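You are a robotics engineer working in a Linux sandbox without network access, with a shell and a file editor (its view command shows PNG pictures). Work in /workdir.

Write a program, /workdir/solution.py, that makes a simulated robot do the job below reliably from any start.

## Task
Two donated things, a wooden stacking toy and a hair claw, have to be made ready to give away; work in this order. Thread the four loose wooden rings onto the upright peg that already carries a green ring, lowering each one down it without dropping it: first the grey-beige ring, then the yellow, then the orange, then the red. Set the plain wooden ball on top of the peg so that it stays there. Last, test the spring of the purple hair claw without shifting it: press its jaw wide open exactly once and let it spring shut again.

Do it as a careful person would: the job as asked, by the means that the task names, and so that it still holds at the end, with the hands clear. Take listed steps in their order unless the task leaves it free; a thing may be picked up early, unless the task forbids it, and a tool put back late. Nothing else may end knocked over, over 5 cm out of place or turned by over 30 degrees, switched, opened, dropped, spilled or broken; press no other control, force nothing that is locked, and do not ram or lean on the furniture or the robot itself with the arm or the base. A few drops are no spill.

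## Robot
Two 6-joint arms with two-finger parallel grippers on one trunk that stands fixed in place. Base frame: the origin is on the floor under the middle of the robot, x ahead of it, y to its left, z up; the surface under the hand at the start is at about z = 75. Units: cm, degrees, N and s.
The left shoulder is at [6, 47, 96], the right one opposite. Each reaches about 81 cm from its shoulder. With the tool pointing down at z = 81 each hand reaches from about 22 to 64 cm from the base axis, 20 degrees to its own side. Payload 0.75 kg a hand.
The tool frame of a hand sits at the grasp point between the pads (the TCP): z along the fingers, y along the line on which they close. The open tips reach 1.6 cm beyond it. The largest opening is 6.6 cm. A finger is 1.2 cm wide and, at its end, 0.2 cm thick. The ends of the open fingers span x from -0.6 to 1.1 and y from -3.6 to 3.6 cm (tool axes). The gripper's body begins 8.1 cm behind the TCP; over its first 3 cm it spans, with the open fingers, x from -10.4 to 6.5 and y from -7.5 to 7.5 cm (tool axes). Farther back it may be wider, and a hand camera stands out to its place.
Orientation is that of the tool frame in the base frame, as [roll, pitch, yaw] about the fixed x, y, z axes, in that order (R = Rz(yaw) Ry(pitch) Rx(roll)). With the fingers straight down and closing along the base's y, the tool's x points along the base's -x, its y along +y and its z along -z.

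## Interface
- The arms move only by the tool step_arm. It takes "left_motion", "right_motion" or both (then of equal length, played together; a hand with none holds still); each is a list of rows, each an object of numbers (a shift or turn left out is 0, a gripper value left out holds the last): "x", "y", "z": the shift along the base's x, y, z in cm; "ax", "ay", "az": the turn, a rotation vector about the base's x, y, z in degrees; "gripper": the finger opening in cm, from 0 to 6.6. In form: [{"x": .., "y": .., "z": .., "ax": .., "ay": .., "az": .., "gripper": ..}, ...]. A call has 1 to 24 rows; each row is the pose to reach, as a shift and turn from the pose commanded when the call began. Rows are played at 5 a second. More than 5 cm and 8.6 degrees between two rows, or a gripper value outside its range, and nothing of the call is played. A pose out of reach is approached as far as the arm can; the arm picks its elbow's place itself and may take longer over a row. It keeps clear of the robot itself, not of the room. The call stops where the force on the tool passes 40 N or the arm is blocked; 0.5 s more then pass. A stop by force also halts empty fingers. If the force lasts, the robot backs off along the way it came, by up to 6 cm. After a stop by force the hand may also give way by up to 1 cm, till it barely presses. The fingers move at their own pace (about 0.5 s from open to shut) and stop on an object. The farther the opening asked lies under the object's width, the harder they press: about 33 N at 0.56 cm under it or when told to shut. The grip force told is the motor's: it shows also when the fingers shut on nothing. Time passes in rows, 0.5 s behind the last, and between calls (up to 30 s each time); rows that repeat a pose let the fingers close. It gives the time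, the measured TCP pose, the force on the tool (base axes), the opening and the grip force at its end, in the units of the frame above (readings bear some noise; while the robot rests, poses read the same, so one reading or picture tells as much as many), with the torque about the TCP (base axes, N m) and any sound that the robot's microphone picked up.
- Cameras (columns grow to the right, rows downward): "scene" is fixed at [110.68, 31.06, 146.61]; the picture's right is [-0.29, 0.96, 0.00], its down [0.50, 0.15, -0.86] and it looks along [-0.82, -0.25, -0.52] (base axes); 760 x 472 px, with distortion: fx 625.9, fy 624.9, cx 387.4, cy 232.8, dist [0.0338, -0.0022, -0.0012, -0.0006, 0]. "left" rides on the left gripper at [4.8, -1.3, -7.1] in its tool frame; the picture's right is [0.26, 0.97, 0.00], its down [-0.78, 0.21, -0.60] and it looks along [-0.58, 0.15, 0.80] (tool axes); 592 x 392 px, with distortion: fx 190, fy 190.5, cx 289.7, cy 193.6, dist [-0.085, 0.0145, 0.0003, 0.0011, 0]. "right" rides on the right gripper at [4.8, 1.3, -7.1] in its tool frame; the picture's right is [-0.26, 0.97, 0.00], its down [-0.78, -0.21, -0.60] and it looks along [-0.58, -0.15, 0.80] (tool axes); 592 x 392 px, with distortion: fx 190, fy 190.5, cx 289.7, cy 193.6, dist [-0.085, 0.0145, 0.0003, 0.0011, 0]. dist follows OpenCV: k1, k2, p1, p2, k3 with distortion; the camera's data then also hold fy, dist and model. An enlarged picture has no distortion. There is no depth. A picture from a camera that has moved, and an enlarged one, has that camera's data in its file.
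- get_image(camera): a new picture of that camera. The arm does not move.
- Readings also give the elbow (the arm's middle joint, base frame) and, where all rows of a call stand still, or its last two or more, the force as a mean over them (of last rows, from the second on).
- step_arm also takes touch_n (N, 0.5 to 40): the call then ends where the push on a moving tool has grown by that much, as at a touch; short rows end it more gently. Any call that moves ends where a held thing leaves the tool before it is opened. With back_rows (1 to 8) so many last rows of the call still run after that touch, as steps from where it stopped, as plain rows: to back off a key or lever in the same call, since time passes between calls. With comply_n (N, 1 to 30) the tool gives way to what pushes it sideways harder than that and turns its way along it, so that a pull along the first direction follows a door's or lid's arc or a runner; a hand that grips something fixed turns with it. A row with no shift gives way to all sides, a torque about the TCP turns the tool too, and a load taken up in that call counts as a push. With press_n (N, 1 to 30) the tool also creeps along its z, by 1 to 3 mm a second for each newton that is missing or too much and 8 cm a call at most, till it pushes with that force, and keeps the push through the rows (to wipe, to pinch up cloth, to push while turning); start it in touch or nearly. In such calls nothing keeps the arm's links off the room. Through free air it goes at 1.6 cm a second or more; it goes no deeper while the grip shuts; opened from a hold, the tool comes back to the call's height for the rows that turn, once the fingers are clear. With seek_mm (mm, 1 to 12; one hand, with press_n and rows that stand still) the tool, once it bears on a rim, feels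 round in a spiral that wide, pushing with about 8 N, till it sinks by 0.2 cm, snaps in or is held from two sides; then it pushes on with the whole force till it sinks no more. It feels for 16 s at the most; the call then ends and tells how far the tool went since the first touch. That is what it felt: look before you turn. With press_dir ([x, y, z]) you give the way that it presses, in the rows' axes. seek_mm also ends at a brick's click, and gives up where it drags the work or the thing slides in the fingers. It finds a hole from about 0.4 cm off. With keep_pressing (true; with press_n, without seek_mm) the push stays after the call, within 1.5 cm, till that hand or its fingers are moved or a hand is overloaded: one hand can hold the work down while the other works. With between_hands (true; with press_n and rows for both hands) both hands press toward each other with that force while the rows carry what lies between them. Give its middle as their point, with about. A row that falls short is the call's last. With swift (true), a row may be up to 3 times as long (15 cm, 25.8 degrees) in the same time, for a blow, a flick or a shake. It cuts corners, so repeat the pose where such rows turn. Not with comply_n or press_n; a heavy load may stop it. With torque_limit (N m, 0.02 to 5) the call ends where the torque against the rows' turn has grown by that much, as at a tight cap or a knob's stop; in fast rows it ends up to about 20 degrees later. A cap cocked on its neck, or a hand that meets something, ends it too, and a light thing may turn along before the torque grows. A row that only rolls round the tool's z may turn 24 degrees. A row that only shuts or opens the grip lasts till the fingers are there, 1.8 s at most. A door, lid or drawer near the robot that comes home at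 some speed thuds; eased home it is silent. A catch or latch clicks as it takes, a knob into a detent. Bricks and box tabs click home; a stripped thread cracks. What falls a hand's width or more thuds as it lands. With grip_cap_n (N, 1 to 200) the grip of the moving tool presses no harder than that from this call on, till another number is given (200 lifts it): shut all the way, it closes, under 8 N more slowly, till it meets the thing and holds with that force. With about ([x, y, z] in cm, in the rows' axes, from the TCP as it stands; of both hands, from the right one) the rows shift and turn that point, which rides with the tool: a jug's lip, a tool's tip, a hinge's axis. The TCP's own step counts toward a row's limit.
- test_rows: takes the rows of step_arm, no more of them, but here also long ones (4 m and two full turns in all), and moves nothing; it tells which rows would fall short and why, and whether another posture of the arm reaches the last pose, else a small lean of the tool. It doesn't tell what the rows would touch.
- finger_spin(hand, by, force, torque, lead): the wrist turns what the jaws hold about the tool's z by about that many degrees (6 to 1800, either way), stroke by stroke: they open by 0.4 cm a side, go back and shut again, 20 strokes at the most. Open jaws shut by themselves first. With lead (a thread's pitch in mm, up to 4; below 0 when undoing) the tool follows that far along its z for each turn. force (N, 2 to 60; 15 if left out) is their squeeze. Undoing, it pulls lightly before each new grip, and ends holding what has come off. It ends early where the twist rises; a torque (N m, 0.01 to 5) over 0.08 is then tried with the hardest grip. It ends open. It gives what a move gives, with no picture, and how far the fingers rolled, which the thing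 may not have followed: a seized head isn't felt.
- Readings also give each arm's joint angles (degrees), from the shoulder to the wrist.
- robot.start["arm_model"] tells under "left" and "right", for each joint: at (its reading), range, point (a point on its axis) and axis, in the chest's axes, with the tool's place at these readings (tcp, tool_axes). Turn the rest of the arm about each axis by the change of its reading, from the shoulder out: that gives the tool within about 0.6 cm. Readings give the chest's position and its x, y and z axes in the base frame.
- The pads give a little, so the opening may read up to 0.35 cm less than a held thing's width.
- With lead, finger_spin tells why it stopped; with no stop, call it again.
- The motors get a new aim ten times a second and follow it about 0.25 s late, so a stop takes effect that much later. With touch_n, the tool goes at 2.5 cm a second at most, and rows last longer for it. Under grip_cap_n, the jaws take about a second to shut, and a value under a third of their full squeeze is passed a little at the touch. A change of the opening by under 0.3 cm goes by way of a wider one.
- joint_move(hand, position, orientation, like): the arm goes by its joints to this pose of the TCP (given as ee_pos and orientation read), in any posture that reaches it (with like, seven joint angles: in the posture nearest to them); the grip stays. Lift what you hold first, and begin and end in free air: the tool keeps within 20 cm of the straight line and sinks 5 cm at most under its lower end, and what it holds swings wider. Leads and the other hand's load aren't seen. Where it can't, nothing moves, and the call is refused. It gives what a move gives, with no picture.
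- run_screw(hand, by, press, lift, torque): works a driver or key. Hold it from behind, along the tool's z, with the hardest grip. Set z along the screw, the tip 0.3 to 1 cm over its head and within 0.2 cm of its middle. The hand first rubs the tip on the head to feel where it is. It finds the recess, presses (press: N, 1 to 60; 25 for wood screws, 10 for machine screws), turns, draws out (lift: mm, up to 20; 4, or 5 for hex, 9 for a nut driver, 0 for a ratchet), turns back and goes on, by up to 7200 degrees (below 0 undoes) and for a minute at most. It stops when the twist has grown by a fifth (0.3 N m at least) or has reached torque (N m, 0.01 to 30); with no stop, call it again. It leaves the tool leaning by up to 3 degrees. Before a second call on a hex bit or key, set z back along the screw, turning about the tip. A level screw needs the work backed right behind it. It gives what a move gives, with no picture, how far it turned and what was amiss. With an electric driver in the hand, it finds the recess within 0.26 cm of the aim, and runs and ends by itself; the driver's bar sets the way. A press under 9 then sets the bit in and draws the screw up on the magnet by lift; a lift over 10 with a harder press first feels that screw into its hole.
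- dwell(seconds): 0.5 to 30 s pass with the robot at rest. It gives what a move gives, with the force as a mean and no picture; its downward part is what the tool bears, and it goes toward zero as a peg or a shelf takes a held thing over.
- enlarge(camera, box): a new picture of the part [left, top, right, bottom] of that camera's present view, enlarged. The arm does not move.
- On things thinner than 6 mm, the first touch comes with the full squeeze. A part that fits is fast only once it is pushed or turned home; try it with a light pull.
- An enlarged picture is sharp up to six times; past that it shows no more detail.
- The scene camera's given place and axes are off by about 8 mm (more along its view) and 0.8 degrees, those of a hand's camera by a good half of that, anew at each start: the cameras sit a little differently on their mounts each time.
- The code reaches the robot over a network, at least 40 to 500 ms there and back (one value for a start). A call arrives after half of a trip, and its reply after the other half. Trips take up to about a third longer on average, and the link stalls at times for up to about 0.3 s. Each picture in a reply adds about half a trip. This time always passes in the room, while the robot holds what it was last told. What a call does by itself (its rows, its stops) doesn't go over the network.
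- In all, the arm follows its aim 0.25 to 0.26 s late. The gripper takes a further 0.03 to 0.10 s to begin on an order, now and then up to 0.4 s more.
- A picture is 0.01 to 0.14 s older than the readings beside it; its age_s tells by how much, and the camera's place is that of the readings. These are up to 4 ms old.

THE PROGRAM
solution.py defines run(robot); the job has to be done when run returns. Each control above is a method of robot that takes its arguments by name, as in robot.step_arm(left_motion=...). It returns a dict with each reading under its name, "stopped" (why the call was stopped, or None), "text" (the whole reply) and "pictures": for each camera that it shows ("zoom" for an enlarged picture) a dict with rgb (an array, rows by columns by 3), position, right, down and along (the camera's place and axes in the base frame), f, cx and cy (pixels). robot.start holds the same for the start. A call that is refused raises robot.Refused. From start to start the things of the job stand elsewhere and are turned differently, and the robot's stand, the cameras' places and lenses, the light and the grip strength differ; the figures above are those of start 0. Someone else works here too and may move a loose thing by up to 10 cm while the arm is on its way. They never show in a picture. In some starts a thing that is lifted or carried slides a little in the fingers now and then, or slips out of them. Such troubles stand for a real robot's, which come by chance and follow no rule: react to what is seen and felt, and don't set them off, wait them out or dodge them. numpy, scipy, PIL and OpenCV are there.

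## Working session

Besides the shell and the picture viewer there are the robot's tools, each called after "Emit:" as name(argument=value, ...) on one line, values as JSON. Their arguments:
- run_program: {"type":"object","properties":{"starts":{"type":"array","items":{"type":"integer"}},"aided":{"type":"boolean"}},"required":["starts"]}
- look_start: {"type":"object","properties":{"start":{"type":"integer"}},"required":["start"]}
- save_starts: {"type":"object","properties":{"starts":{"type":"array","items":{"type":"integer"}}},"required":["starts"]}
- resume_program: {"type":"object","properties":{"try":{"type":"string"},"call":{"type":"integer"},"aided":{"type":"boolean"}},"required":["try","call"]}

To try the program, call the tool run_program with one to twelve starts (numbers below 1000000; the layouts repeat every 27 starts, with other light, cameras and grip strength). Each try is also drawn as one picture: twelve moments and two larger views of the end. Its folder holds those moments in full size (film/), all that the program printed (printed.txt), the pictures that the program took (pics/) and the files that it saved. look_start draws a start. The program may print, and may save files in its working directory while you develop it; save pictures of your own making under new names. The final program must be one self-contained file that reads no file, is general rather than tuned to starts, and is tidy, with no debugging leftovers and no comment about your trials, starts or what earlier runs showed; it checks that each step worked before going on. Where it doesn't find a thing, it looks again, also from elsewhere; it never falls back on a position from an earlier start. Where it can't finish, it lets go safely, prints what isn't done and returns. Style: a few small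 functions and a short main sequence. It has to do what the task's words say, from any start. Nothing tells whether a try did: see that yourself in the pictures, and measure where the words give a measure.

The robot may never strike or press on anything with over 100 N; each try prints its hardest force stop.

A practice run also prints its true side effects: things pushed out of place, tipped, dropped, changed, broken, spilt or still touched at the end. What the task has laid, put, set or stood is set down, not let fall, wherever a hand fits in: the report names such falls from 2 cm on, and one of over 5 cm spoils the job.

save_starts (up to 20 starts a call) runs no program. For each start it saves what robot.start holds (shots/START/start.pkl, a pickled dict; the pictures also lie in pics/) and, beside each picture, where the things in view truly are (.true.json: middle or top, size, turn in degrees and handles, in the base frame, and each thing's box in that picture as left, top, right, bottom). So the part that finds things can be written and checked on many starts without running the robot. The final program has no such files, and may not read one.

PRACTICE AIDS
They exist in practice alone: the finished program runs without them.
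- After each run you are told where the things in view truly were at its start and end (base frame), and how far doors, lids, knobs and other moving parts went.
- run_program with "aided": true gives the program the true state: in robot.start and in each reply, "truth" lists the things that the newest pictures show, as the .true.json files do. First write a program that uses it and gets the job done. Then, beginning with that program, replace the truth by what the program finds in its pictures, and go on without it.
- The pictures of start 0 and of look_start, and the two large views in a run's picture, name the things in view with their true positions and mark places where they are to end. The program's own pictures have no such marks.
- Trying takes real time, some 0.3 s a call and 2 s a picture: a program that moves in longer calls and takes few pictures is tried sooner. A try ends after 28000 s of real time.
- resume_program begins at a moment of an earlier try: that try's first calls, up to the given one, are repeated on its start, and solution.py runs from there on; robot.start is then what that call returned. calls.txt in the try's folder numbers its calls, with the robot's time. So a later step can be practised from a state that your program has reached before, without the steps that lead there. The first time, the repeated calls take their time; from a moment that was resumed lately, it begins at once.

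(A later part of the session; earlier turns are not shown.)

```bash
cd /workdir && sed -n 298,695p dev/clean.py
```

```text
            gaps, clear = self.edges(pixels, normals, colours[parts], reach)
            slopes = np.stack([((self.project(pose.moved(step)(local)) - pixels) * normals).sum(1) * 1e3
                               for step in np.eye(6) * 1e-3], axis=1)
            slopes = np.hstack([slopes] + [slopes[:, :2] * (parts == i)[:, None] for i in range(len(shape))])
            step, back = np.zeros(len(prior)), np.r_[pose.step_to(expected), -plays.ravel()]
            for _ in range(6):
                weighted = slopes.T * (clear / (1 + ((gaps - slopes @ step) * 6 / reach) ** 2))
                step = np.linalg.solve(weighted @ slopes + np.diag(prior), weighted @ gaps + prior * back)
            pose, plays = pose.moved(step[:6]), plays + step[6:].reshape(-1, 2)
        agree = clear & (abs(gaps - slopes @ step) < max(1, 0.03 * self.scale(pose.pos)))
        return pose, float(agree.mean())

    def match(self, shape, expected, shift, tilt=3):
        """The shape's best pose within about `shift` of the expected one, and how well it matches (0 to 1)."""
        tilt = 0.01 if shape is BALL_SHAPE else tilt
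        spread = np.r_[np.broadcast_to(shift, 3), tilt, tilt, 15 if shape is CLAW_SHAPE else 0.01]
        best = expected, 0.0
        for scope in (0, [1, 1, 0.3, 0.3, 0.3, 1], 1):
            guess = self.search(shape, expected, spread * scope) if scope else expected
            pose, share = self.refine(shape, guess, expected, spread)
            if share:
                score = (2 * share + self.likeness(shape, pose, np.zeros((1, 6)), 0.25, np.nan)[0]) / 3
                best = max(best, (pose, score), key=lambda match: match[1])
            if best[1] > 0.95:
                break
        return best

    def fit(self, shape, expected, shift, least=GOOD_MATCH):
        """The shape's pose near the expected one, or None where the picture does not show it."""
        pose, score = self.match(shape, expected, shift)
        return pose if score > least else None

    def hole_axes(self, ball):
        """The axes of the ball at this place, from the dark disc of its hole, or None where that does not show."""
        axes, sight = Rotation.random(20000, 0).as_matrix(), ball - self.pose.pos
        axes = axes[axes[:, :, 2] @ sight > BALL_RADIUS + 0.2 * norm(sight)]
        rims = ((lathe(radius, 0, 0, 0) - HEIGHT["ball"] * UP) @ axes.transpose(0, 2, 1) for radius in (0.65, 0.9))
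        inside, outside = (sample(self.hsv, self.project(ball + rim))[..., 2] + 0.05 for rim in rims)
        shade = np.percentile(inside / outside, 73, axis=1)
        return axes[shade.argmin()] if shade.min() < 0.72 else None

    def find(self, shape, height):
        """Search the whole table within reach for a shape whose origin lies `height` above it."""
        grid = np.arange(-4, 4, 0.4)
        steps = np.array([(x, y, 0, 0, 0, 0) for x in grid for y in grid])
        spots, yaws = [], (0, 45, 90, 135) if shape is CLAW_SHAPE else (0,)
        for x, y, yaw in product(range(18, 76, 8), range(-54, 20, 8), yaws):
            cell = Pose([x, y, TABLE_Z + height], turn([0, 0, yaw]))
            if sample(self.masks[shape[0].colour] * (1 - self.hidden), self.project(cell.pos + steps[:, :3])).any():
                scores = self.likeness(shape, cell, steps, 0.45)
                spots.append((scores.max(), cell.moved(steps[scores.argmax()])))
        for score, spot in sorted(spots, key=lambda spot: -spot[0])[:3]:
            pose = self.fit(shape, spot, 0.6, 0.8 if shape is BALL_SHAPE else 0.7) if score > 0.4 else None
            if pose:
                return pose
        return None


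# ---------------------------------------------------------------- moving

class Arm:
    """One arm: its pose, its camera and moves that make up for the friction in its joints."""

    def __init__(self, robot, side):
        self.robot, self.side, self.reading = robot, side, robot.start
        model = robot.start["arm_model"][side]
        joints = np.array([model["point"][i] for i in (1, 3, 5)] + [model["tcp"]])
        self.shoulder = joints[0] + robot.start["chest position"]
        self.links = np.linalg.norm(np.diff(joints, axis=0), axis=1)
        self.stoop = angle(joints[1] - joints[0], UP) + model["range"][1][1] - model["at"][1]  # the upper arm's limit
        self.skew = np.eye(3)  # turns the hand's axes as read into the true ones
        first = robot.start["pictures"][side]
        self.tints = [unit(table_colour(first["rgb"]))]  # the table's colour in each picture so far
        self.mount = self.pose.inverse() @ camera_pose(first)

    @property
    def pose(self):
        axes = Rotation.from_euler("xyz", self.reading[self.side + "_orientation"], degrees=True).as_matrix()
        return Pose(self.reading[self.side + "_ee_pos"], self.skew @ axes)

    @property
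    def width(self):
        return self.reading[self.side + "_width"]

    @property
    def tint(self):
        return np.median(self.tints, axis=0)

    def bearing(self, place):
        return np.degrees(np.arctan2(*(place - self.shoulder)[1::-1]))

    def twist(self, pose):
        """How far the hand at this pose is turned from facing away from the shoulder."""
        return (heading(pose) - self.bearing(pose.pos) + 180) % 360 - 180

    def joints(self, pose):
        """A point on each joint's axis, and those axes, with the hand at this pose."""
        upper, fore, hand = self.links
        fingers = self.skew.T @ pose.axes[:, 2]
        wrist = pose.pos - hand * fingers
        span, outward = norm(wrist - self.shoulder), unit(wrist - self.shoulder)
        level = unit(np.cross(UP, outward))
        along = (span ** 2 + upper ** 2 - fore ** 2) / (2 * span)
        elbow = self.shoulder + along * outward + max(upper ** 2 - along ** 2, 4) ** 0.5 * np.cross(outward, level)
        forearm = unit(wrist - elbow)
        return (np.array([self.shoulder, self.shoulder, elbow, wrist, wrist, wrist]),
                np.array([UP, level, level, forearm, unit(np.cross(forearm, fingers)), fingers]))

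    def strain(self, pose):
        """Zero for an easy pose; more with the arm stretched or the wrist straight; infinite out of reach."""
        points, axes = self.joints(pose)
        slack = min(self.links[:2].sum() - norm(points[3] - self.shoulder),
                    (self.stoop - angle(points[2] - self.shoulder, UP)) * 0.7)
        bend = angle(axes[3], axes[5])
        if slack < 1 or not 15 < bend < 120 or angle(axes[2], axes[4]) > 110 or angle(axes[4], pose.axes[:, 1]) > 155:
            return np.inf
        return max(0, 4.5 - slack) + max(0, 35 - bend) / 6

    def jacobian(self, pose):
        points, axes = self.joints(pose)
        return np.r_[np.radians(np.cross(axes, pose.pos - points)).T, axes.T]

    def turns(self, pose, step):
        """How far each joint turns for this step."""
        return np.linalg.lstsq(self.jacobian(pose), step, rcond=None)[0]

    def lead(self, pose, step, less):
        """How far the command has to run ahead for the joints to follow this step."""
        levers = np.hypot(*(pose.pos - self.joints(pose)[0]).T[:2])
        play = (np.array([0.12, 0.019 * levers[1], 0.014 * levers[2], 0.15, 0.1, 0]) - less).clip(0)
        return self.jacobian(pose) @ (play * np.clip(self.turns(pose, step) / 0.1, -1, 1))

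    def rows(self, steps):
        keys = "x", "y", "z", "ax", "ay", "az"
        return [dict(zip(keys, np.r_[step[:3], step[3:] @ self.skew].tolist())) for step in steps]

    def command(self, control, **arguments):
        try:
            self.reading = control(**arguments)
        except self.robot.Refused as refusal:
            raise Failed(f"a move was refused: {refusal}") from refusal
        if self.reading["stopped"]:
            raise Failed(f"the arm was stopped: {self.reading['stopped']}")

    def play(self, steps, widths=(), **options):
        rows = self.rows(steps)
        for row, width in zip(rows, widths):
            row["gripper"] = float(width)
        self.command(self.robot.step_arm, **{self.side + "_motion": rows}, **options)

    def move(self, goal, pace=2.5, less=0):
        """Go straight to the goal at `pace` cm a row, with each joint's lead cut by `less`."""
        start = self.pose
        step = start.step_to(goal)
        count = int(max(norm(step[:3]) / pace, norm(step[3:]) / 5.5)) + 1
        if count > 19:
            self.move(start.moved(step / 2), pace)
            self.move(goal, pace * 1.1)
        else:
            parts = np.outer(np.minimum(np.arange(1, count + 4) / count, 1), step)
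            leads = np.array([np.zeros(6)] + [self.lead(start.moved(part), step, less) for part in parts])
            self.play([*(parts + (leads[:-1] + leads[1:]) / 2), step])

    def settle(self, goal, within=0.07, pace=1.0):
        """Move, and correct until the readings are that near the goal (twice that in height)."""
        less, before = 0, 0
        for _ in range(7):
            start = self.pose
            step = start.step_to(goal)
            if norm(step[:3] * [1, 1, 0.5]) < within:
                return
            turns = self.turns(start, step)
            less, before = less + np.minimum(0.3 * abs(turns), 0.07) * (turns * before < 0), turns
            self.move(goal, pace, less)
            if norm(step[:3]) > max(0.5, 7 * norm(self.pose.pos - start.pos)):
                raise Failed("the hand is held back")
        if norm(goal.pos - self.pose.pos) > within + 0.4:
            raise Failed("the hand does not come to rest at its place")

    def touch_down(self):
        self.play(np.zeros((10, 6)), press_n=2, press_dir=[0, 0, -1])

    def rise(self):
        if self.pose.pos[2] < CARRY_Z - 1.5:
            self.move(overhead(self.pose), 1.5)

    def swing(self, goal):
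        """Go to the goal by the joints, with the wrist bent the usual way."""
        orientation = Rotation.from_matrix(self.skew.T @ goal.axes).as_euler("xyz", degrees=True)
        self.command(self.robot.joint_move, hand=self.side, position=goal.pos.tolist(),
                     orientation=orientation.tolist(), like=[float(self.bearing(goal.pos)), 0, 0, 100, 0, 60, 0])

    def travel(self, goal):
        """Go up, then across to above the goal; where there is no direct way, by way of an easy pose."""
        self.rise()
        try:
            self.swing(overhead(goal))
        except Failed:
            toward = self.bearing(goal.pos)
            self.swing(Pose(self.shoulder + turn([0, 0, toward]) @ [42, 0, 6], hand_axes(toward, 10)))
            self.swing(overhead(goal))

    def hover(self, place):
        self.travel(Pose(place, hand_axes(self.bearing(place), 12)))

    def meets_body(self, path, margin):
        """Ask the robot whether the arm would meet its body on this path, or within `margin` of the end."""
        beyond = [path[-1] + margin * np.array([x, y, -0.7]) for x, y in product((-1, 1), repeat=2)]
        rows = self.rows([self.pose.step_to(pose) for pose in path + beyond])
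        with suppress(self.robot.Refused):
            return "body" in self.robot.test_rows(**{self.side + "_motion": rows})["text"]
        return False

    def grip(self, width, rows=1):
        widths = np.r_[np.linspace(self.width, width, rows + 1)[1:], [width] * 3].clip(0, OPEN)
        self.play(np.zeros((len(widths), 6)), widths)

    def picture(self, points=None):
        """A picture from the hand's camera, enlarged around these points if any are given."""
        if points is None:
            picture = self.robot.get_image(camera=self.side)["pictures"][self.side]
        else:
            picture = enlarged(self.robot, self.side, self.pose @ self.mount, points)
        self.tints.append(unit(table_colour(picture["rgb"])))
        return picture

    def look(self, points=None):
        fingers = [self.pose(part.points) for part in finger_shape(self.width, 6)]
        return View(self.picture(points), self.pose @ self.mount, self.tint, fingers)


def camera_pose(picture):
    axes = np.array([picture["right"], picture["down"], picture["along"]]).T
    return Pose(picture["position"], Rotation.from_matrix(axes).as_matrix())


def extent(shape, pose, margin):
    """Points all round a shape, up to `margin` outside it."""
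    points = pose(np.concatenate([part.points[::17] for part in shape]))
    return (points[:, None] + margin * np.r_[np.eye(3), -np.eye(3)]).reshape(-1, 3)


def enlarged(robot, camera, pose, points):
    lens = robot.start["pictures"][camera]
    local, size = pose.inverse()(points), np.array(lens["rgb"].shape[1::-1])
    pixels = local[:, :2] / np.maximum(local[:, 2:], 1) * lens["f"] + [lens["cx"], lens["cy"]]
    low = np.clip(pixels.min(0), 0, size - 60)
    box = np.r_[low, np.clip(pixels.max(0), low + 60, size)]
    return robot.enlarge(camera=camera, box=[int(edge) for edge in box])["pictures"]["zoom"]


# ---------------------------------------------------------------- knowing where things are

class Table:
    """Where each thing was last seen, what is on the peg and what is in the hand."""

    def __init__(self, robot, arm):
        self.robot, self.arm = robot, arm
        self.places, self.stacked, self.in_hand = {}, [], None
        self.tried = []  # the hand's poses at things so far
        self.lens = robot.start["pictures"]["scene"]
        self.offset = np.zeros(3)  # from where the fixed camera sees a thing to where the hand's camera does
        self.views = self.look_around()

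    def shape(self, name):
        if name == "peg":
            return peg_shape(self.stacked)
        return {"ball": BALL_SHAPE, "claw": CLAW_SHAPE}.get(name) or ring_shape(name)

    def scene(self):
        corners = np.array([(x, y, TABLE_Z + 3) for x in (16, 70) for y in (-52, 14)])
        picture = enlarged(self.robot, "scene", camera_pose(self.lens), corners)
        return View(picture, camera_pose(self.lens) + self.offset, table_colour(self.lens["rgb"]))

    def look_around(self):
        """Views of the table without end: by turns from the fixed camera and from the hand at the next lookout."""
        for place in cycle(LOOKOUTS):
            yield self.scene()
            with suppress(Failed):
                self.arm.hover(place)
            yield self.arm.look()

    def survey(self, view, names=HEIGHT):
        """Note where the view shows the things. True if any of them is at a new place."""
        moved = False
        for name in names:
            if name in self.stacked or name == self.in_hand:
                continue
            shape, known = self.shape(name), self.places.get(name)
            pose = known and view.fit(shape, known, 0.8) or view.find(shape, HEIGHT[name])
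            if pose and not (known and norm(pose.pos - known.pos) < 2):
                self.places[name] = Pose(pose.pos, known.axes) if known and is_tilted(known) else upright(pose)
                moved = True
            for part in shape if pose else ():
                view.cover(view.hidden, pose(part.points))
        return moved

    def locate(self, name):
        """The thing's pose. If that is not known, search for it."""
        for _ in range(2 * len(LOOKOUTS)):
            if name not in self.places:
                self.survey(next(self.views))
        if name not in self.places:
            raise Failed(f"cannot find the {label(name)}")
        return self.places[name]

    def see(self, name, shift, view=None):
        """Measure a thing with the hand's camera, within about `shift` of where it was last seen."""
        shape, expected = self.shape(name), self.places.pop(name)
        view = view or self.arm.look(extent(shape, expected, 0.5 + 1.5 * shift))
        pose = view.fit(shape, upright(expected), shift)
        if not pose:
            raise Failed(f"the {label(name)} is not where it was")
        self.places[name] = pose
        return pose

    def blocks(self, name):
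        """A thing's bulk as upright blocks: half width, half length, radius added to both, and height."""
        if name == "peg":
            top = (0, 0, BALL_RADIUS, PEG_HEIGHT + 3) if "ball" in self.stacked else (0, 0, 0.6, PEG_HEIGHT)
            return [top, (0, 0, 3.6, PEG_HEIGHT + seat(len(self.stacked)))]
        if name == "claw":
            return [(2.3, 4.5, 0, 3.2), (1.3, 2, 0, 4.4)]
        return [(0, 0, RING_RADIUS.get(name, BALL_RADIUS), 2 * HEIGHT[name])]

    def clearance(self, hand, skip):
        """The gap between the hand at this pose and the nearest thing."""
        gaps = [np.inf]
        for name, pose in self.places.items():
            balls = upright(pose).inverse()(hand(HAND_BULK[:, :3])) + HEIGHT[name] * UP
            for *half, radius, top in self.blocks(name) if name != skip else ():
                aside = np.hypot(*(abs(balls[:, :2]) - half).clip(0).T) - radius
                gaps.append(min(np.hypot(aside.clip(0), (balls[:, 2] - top).clip(0)) - HAND_BULK[:, 3]))
        return min(gaps)

    def easiest(self, name, paths, misfit):
        """Of these paths of the hand, one within easy reach, clear of other things and not tried in vain.

        `misfit` tells by what angle the hand's axes at the end are off the best ones for the thing.
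        """
        def cost(path):
            goal, strain = path[-1], max(map(self.arm.strain, path))
            if strain == np.inf:
                return strain
            gap = min(self.clearance(hand, name) for hand in path[1:])
            crowding = max(0, 3 - gap) ** 2 + 50 * max(0, 0.7 - gap)
            repeats = sum(norm(goal.step_to(hand) / [3, 3, 3, 20, 20, 20]) < 1 for hand in self.tried)
            return strain + crowding + repeats + misfit(goal.axes) / 10 + abs(self.arm.twist(goal)) / 100

        costs = np.array([cost(path) for path in paths])
        for margin, index in product((1, 0), np.argsort(costs)[:np.isfinite(costs).sum()]):
            if not self.arm.meets_body(paths[index], margin):
                return paths[index]
        self.places.pop(name, None)
        raise Failed(f"the {label(name)} is out of reach")


def label(name):
    return name + " ring" if name in RING_RADIUS else name


# ---------------------------------------------------------------- the job

class Job:
    def __init__(self, robot):
        self.arm, self.left = Arm(robot, "right"), Arm(robot, "left")
        self.table = Table(robot, self.arm)
        self.held = None  # the pose, in the tool frame, of the thing in the hand
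        self.sources = {}  # the spot from which each thing was taken up
        self.offers = 0  # how often the thing was brought to the peg with the present grip

    def park_left(self):
        if self.left.pose.pos[1] < 35:
            self.left.travel(Pose([38, 46, 108], hand_axes(0, 0)))

    def prepare(self):
        self.park_left()
        self.calibrate_mount()
        self.face_peg(4, 14, 12)
        self.table.see("peg", 3)
        self.face_peg(1, 8, 20)
        self.calibrate_skew()

    def face_peg(self, behind, above, lean):
        tip = self.table.locate("peg").pos
        toward = self.arm.bearing(tip)
        self.arm.travel(Pose(tip + turn([0, 0, toward]) @ [-behind, 0, above], hand_axes(toward, lean)))

    def calibrate_mount(self):
        """Find where the camera sits on the hand from the fingertips, seen against one background after another."""
        arm, spread = self.arm, np.array([0.7, 0.7, 0.9, 0.4, 0.4, 0.4])
        shape, nominal = finger_shape(OPEN, 2), Pose([0, 0, 0])
        for place in LOOKOUTS:
            arm.hover(place)
            view = View(arm.picture(arm.pose([(0, -8, 1), (0, 8, 1)])), arm.mount, arm.tint)
            guesses = [view.search(shape, nominal, scope * spread) for scope in (0.5, 0.8, 1.1, 1.4)]
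            pose, share = max((view.refine(shape, guess, nominal, spread) for guess in guesses), key=lambda fit: fit[1])
            if share > 0.83:
```

```bash
cd /workdir && cp dev/clean.py solution.py && cp dev/clean.py dev/final_v5.py && (time python3 dev/t_mount.py) > /tmp/tm.txt 2>&1; cat /tmp/tm.txt | cut -c1-200 | head -90
```

```text
040_start1000 000_right.png True [0.9, 0.9, 0.9, 0.9] [ 4.36  1.09 -6.28]
      [0.  0.  2.6] True [0.91, 0.91, 0.91, 0.91] 0.01
      [ 0.   0.  -2.6] True [0.86, 0.86, 0.86, 0.86] 0.00
      [-0.87 -1.66  0.26] True [0.36, 0.91, 0.91, 0.91] 0.00
      [-0.29  0.29 -1.7 ] True [0.9, 0.9, 0.9, 0.9] 0.00
040_start1000 016_right.png True [0.98, 0.97, 0.97, 0.97] [ 4.36  1.09 -6.28]
      [0.  0.  2.6] True [0.98, 0.98, 0.98, 0.98] 0.00
      [ 0.   0.  -2.6] True [0.97, 0.97, 0.97, 0.97] 0.00
      [-0.63  0.95 -1.25] True [0.97, 0.97, 0.97, 0.97] 0.00
      [ 1.1   0.27 -0.42] True [0.98, 0.98, 0.98, 0.98] 0.00
040_start1001 000_right.png True [0.99, 0.99, 0.76, 0.99] [ 5.3   1.5  -7.91]
      [0.  0.  2.6] True [0.98, 0.98, 0.98, 0.98] 0.00
      [ 0.   0.  -2.6] True [0.98, 0.98, 0.98, 0.98] 0.00
      [ 0.87 -0.67 -0.89] True [0.98, 0.98, 0.98, 0.98] 0.00
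      [ 0.98 -1.22  1.85] True [0.97, 0.97, 0.97, 0.97] 0.00
040_start1001 016_right.png True [0.99, 0.99, 0.99, 0.99] [ 5.3  1.5 -7.9]
      [0.  0.  2.6] True [0.98, 1.0, 1.0, 1.0] 0.00
      [ 0.   0.  -2.6] True [0.99, 0.99, 0.99, 0.99] 0.00
      [ 1.2   0.33 -1.41] True [0.99, 0.99, 0.99, 0.99] 0.01
      [0.43 0.44 0.01] True [0.99, 0.99, 0.99, 0.99] 0.00
040_start1002 000_right.png True [0.86, 0.86, 0.86, 0.86] [ 5.62  0.83 -7.71]
      [0.  0.  2.6] True [0.88, 0.88, 0.88, 0.88] 0.00
      [ 0.   0.  -2.6] True [0.88, 0.87, 0.88, 0.88] 0.01
      [ 0.11 -0.17  1.06] True [0.87, 0.87, 0.87, 0.87] 0.00
      [-0.14 -0.16 -1.2 ] True [0.88, 0.88, 0.88, 0.88] 0.01
040_start1002 014_right.png True [0.82, 0.84, 0.84, 0.82] [ 5.61  0.84 -7.7 ]
      [0.  0.  2.6] False [0.81, 0.81, 0.81, 0.81, 0.77, 0.81, 0.81, 0.81, 0.77, 0.81, 0.81, 0.81, 0.77, 0.81, 0.81, 0.81, 0.77, 0.81, 0.81, 0.81] 2.60
      [ 0.   0.  -2.6] True [0.83, 0.83, 0.83, 0.84] 0.01
      [-0.95  0.18  0.7 ] False [0.81, 0.81, 0.81, 0.81, 0.81, 0.81, 0.81, 0.81, 0.81, 0.81, 0.81, 0.81, 0.81, 0.81, 0.81, 0.81, 0.81, 0.81, 0.81, 0.81] 1.19
      [ 1.01  0.19 -0.17] False [0.8, 0.8, 0.8, 0.8, 0.81, 0.81, 0.81, 0.81, 0.81, 0.81, 0.81, 0.81, 0.81, 0.81, 0.81, 0.81, 0.81, 0.81, 0.81, 0.81] 1.05
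040_start1003 000_right.png True [0.89, 0.89, 0.89, 0.89] [ 4.7   0.75 -5.83]
      [0.  0.  2.6] False [0.78, 0.78, 0.78, 0.78, 0.78, 0.78, 0.78, 0.78, 0.78, 0.78, 0.78, 0.78, 0.78, 0.78, 0.78, 0.78, 0.78, 0.78, 0.78, 0.78] 2.60
      [ 0.   0.  -2.6] True [0.9, 0.89, 0.89, 0.9] 0.00
      [ 0.46 -0.19  0.82] True [0.88, 0.88, 0.88, 0.88] 0.01
      [-0.87 -1.25  1.25] True [0.81, 0.81, 0.81, 0.81, 0.83, 0.83, 0.83, 0.83] 0.03
040_start1003 016_right.png True [0.98, 0.98, 0.98, 0.97] [ 4.71  0.69 -5.91]
      [0.  0.  2.6] True [0.99, 0.99, 0.99, 0.99] 0.00
      [ 0.   0.  -2.6] True [0.97, 0.97, 0.97, 0.97] 0.00
      [-1.37 -0.26  1.37] True [0.97, 0.97, 0.97, 0.97] 0.00
      [-1.41  0.24  0.74] True [0.98, 0.98, 0.98, 0.98] 0.00
040_start1004 000_right.png True [0.98, 0.98, 0.98, 0.98] [ 4.44  0.83 -6.99]
      [0.  0.  2.6] True [0.98, 0.98, 0.98, 0.98] 0.00
      [ 0.   0.  -2.6] True [0.98, 0.98, 0.98, 0.98] 0.00
      [-1.48  0.18  0.05] True [0.98, 0.98, 0.98, 0.98] 0.00
      [ 0.93 -2.92 -0.73] True [0.33, 0.44, 0.49, 0.99] 0.00
040_start1004 015_right.png True [0.99, 0.99, 0.99, 0.99] [ 4.44  0.84 -6.99]
      [0.  0.  2.6] True [0.98, 0.98, 0.98, 0.98] 0.00
      [ 0.   0.  -2.6] True [0.97, 0.97, 0.97, 0.97] 0.00
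      [-1.57 -0.94 -0.55] True [0.28, 1.0, 1.0, 1.0] 0.00
      [-0.14  0.36 -1.46] True [0.98, 0.98, 0.98, 0.99] 0.00
040_start1005 000_right.png False [0.74, 0.74, 0.74, 0.74, 0.74, 0.74, 0.74, 0.74, 0.74, 0.74, 0.74, 0.74, 0.74, 0.74, 0.74, 0.74, 0.74, 0.74, 0.74, 0.74] [ 4.77  1.16 -7.02]
      [0.  0.  2.6] False [0.8, 0.8, 0.8, 0.8, 0.8, 0.8, 0.8, 0.8, 0.8, 0.8, 0.8, 0.8, 0.8, 0.8, 0.8, 0.8, 0.8, 0.8, 0.8, 0.8] 2.60
      [ 0.   0.  -2.6] False [0.75, 0.74, 0.74, 0.74, 0.74, 0.75, 0.75, 0.74, 0.74, 0.75, 0.75, 0.74, 0.74, 0.75, 0.75, 0.74, 0.74, 0.75, 0.75, 0.74] 2.60
      [ 0.22 -1.27  0.06] False [0.74, 0.74, 0.74, 0.74, 0.74, 0.74, 0.74, 0.74, 0.74, 0.74, 0.74, 0.74, 0.74, 0.74, 0.74, 0.74, 0.74, 0.74, 0.74, 0.74] 1.29
      [-1.8  -1.56 -0.12] False [0.37, 0.34, 0.79, 0.76, 0.54, 0.32, 0.79, 0.76, 0.54, 0.32, 0.79, 0.76, 0.54, 0.32, 0.79, 0.76, 0.54, 0.32, 0.79, 0.76] 2.38
040_start1005 016_right.png True [0.98, 0.98, 0.98, 0.98] [ 5.14  1.57 -7.25]
      [0.  0.  2.6] True [0.64, 0.95, 0.95, 0.95] 0.01
      [ 0.   0.  -2.6] True [0.97, 0.97, 0.97, 0.97] 0.00
      [-0.84  1.26  0.41] True [0.98, 0.98, 0.98, 0.98] 0.00
      [ 2.07 -0.84 -0.54] True [0.4, 0.97, 0.97, 0.97] 0.01
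040_start1006 000_right.png True [0.86, 0.86, 0.86, 0.86] [ 4.69  1.91 -7.16]
      [0.  0.  2.6] True [0.97, 0.97, 0.97, 0.97] 0.00
      [ 0.   0.  -2.6] True [0.89, 0.89, 0.89, 0.89] 0.00
      [ 0.96  0.45 -0.75] True [0.87, 0.87, 0.87, 0.87] 0.01
      [ 0.64  0.45 -1.14] True [0.87, 0.87, 0.87, 0.87] 0.00
040_start1006 014_right.png True [0.97, 0.97, 0.97, 0.97] [ 4.71  1.9  -7.16]
      [0.  0.  2.6] True [0.98, 0.98, 0.97, 0.97] 0.01
      [ 0.   0.  -2.6] True [0.97, 0.98, 0.97, 0.98] 0.01
      [ 0.81 -0.1   0.11] True [0.98, 0.98, 0.98, 0.98] 0.00
      [ 0.66 -0.1  -0.65] True [0.97, 0.97, 0.97, 0.97] 0.00
040_start1007 000_right.png False [0.82, 0.82, 0.82, 0.82, 0.82, 0.82, 0.82, 0.82, 0.82, 0.82, 0.82, 0.82, 0.82, 0.82, 0.82, 0.82, 0.82, 0.82, 0.82, 0.82] [ 4.77  1.16 -7.02]
      [0.  0.  2.6] True [0.82, 0.82, 0.82, 0.82, 0.83, 0.83, 0.83, 0.83] 0.58
      [ 0.   0.  -2.6] False [0.83, 0.83, 0.83, 0.83, 0.83, 0.83, 0.83, 0.83, 0.83, 0.83, 0.83, 0.83, 0.83, 0.83, 0.83, 0.83, 0.83, 0.83, 0.83, 0.83] 2.60
      [ 2.22 -0.48  0.42] True [0.66, 0.83, 0.83, 0.83] 0.59
      [-0.72 -0.02  1.24] True [0.83, 0.83, 0.83, 0.83] 0.58
040_start1007 015_right.png True [0.99, 0.99, 0.99, 0.99] [ 4.54  1.17 -7.53]
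      [0.  0.  2.6] True [1.0, 1.0, 1.0, 1.0] 0.01
      [ 0.   0.  -2.6] True [0.99, 0.99, 0.99, 0.99] 0.01
      [0.12 0.59 0.89] True [0.97, 0.97, 0.97, 0.97] 0.00
      [ 0.81  0.66 -1.3 ] True [0.99, 1.0, 0.99, 0.99] 0.01
040_start1008 000_right.png True [0.88, 0.88, 0.88, 0.88] [ 4.82  1.15 -6.89]
      [0.  0.  2.6] True [0.9, 0.9, 0.9, 0.9] 0.01
      [ 0.   0.  -2.6] True [0.91, 0.91, 0.91, 0.91] 0.01
      [-0.56  0.12  0.01] True [0.91, 0.91, 0.9, 0.91] 0.00
      [ 1.21  0.81 -0.4 ] True [0.89, 0.89, 0.89, 0.89] 0.00
040_start1008 015_right.png True [0.97, 0.97, 0.97, 0.96] [ 4.82  1.15 -6.88]
      [0.  0.  2.6] True [0.97, 0.97, 0.97, 0.97] 0.01
      [ 0.   0.  -2.6] True [0.98, 0.98, 0.98, 0.98] 0.01
      [ 0.14  0.3  -1.63] True [0.97, 0.98, 0.96, 0.96] 0.00
      [-0.19 -0.21  1.87] True [0.99, 0.99, 0.99, 0.99] 0.00
```

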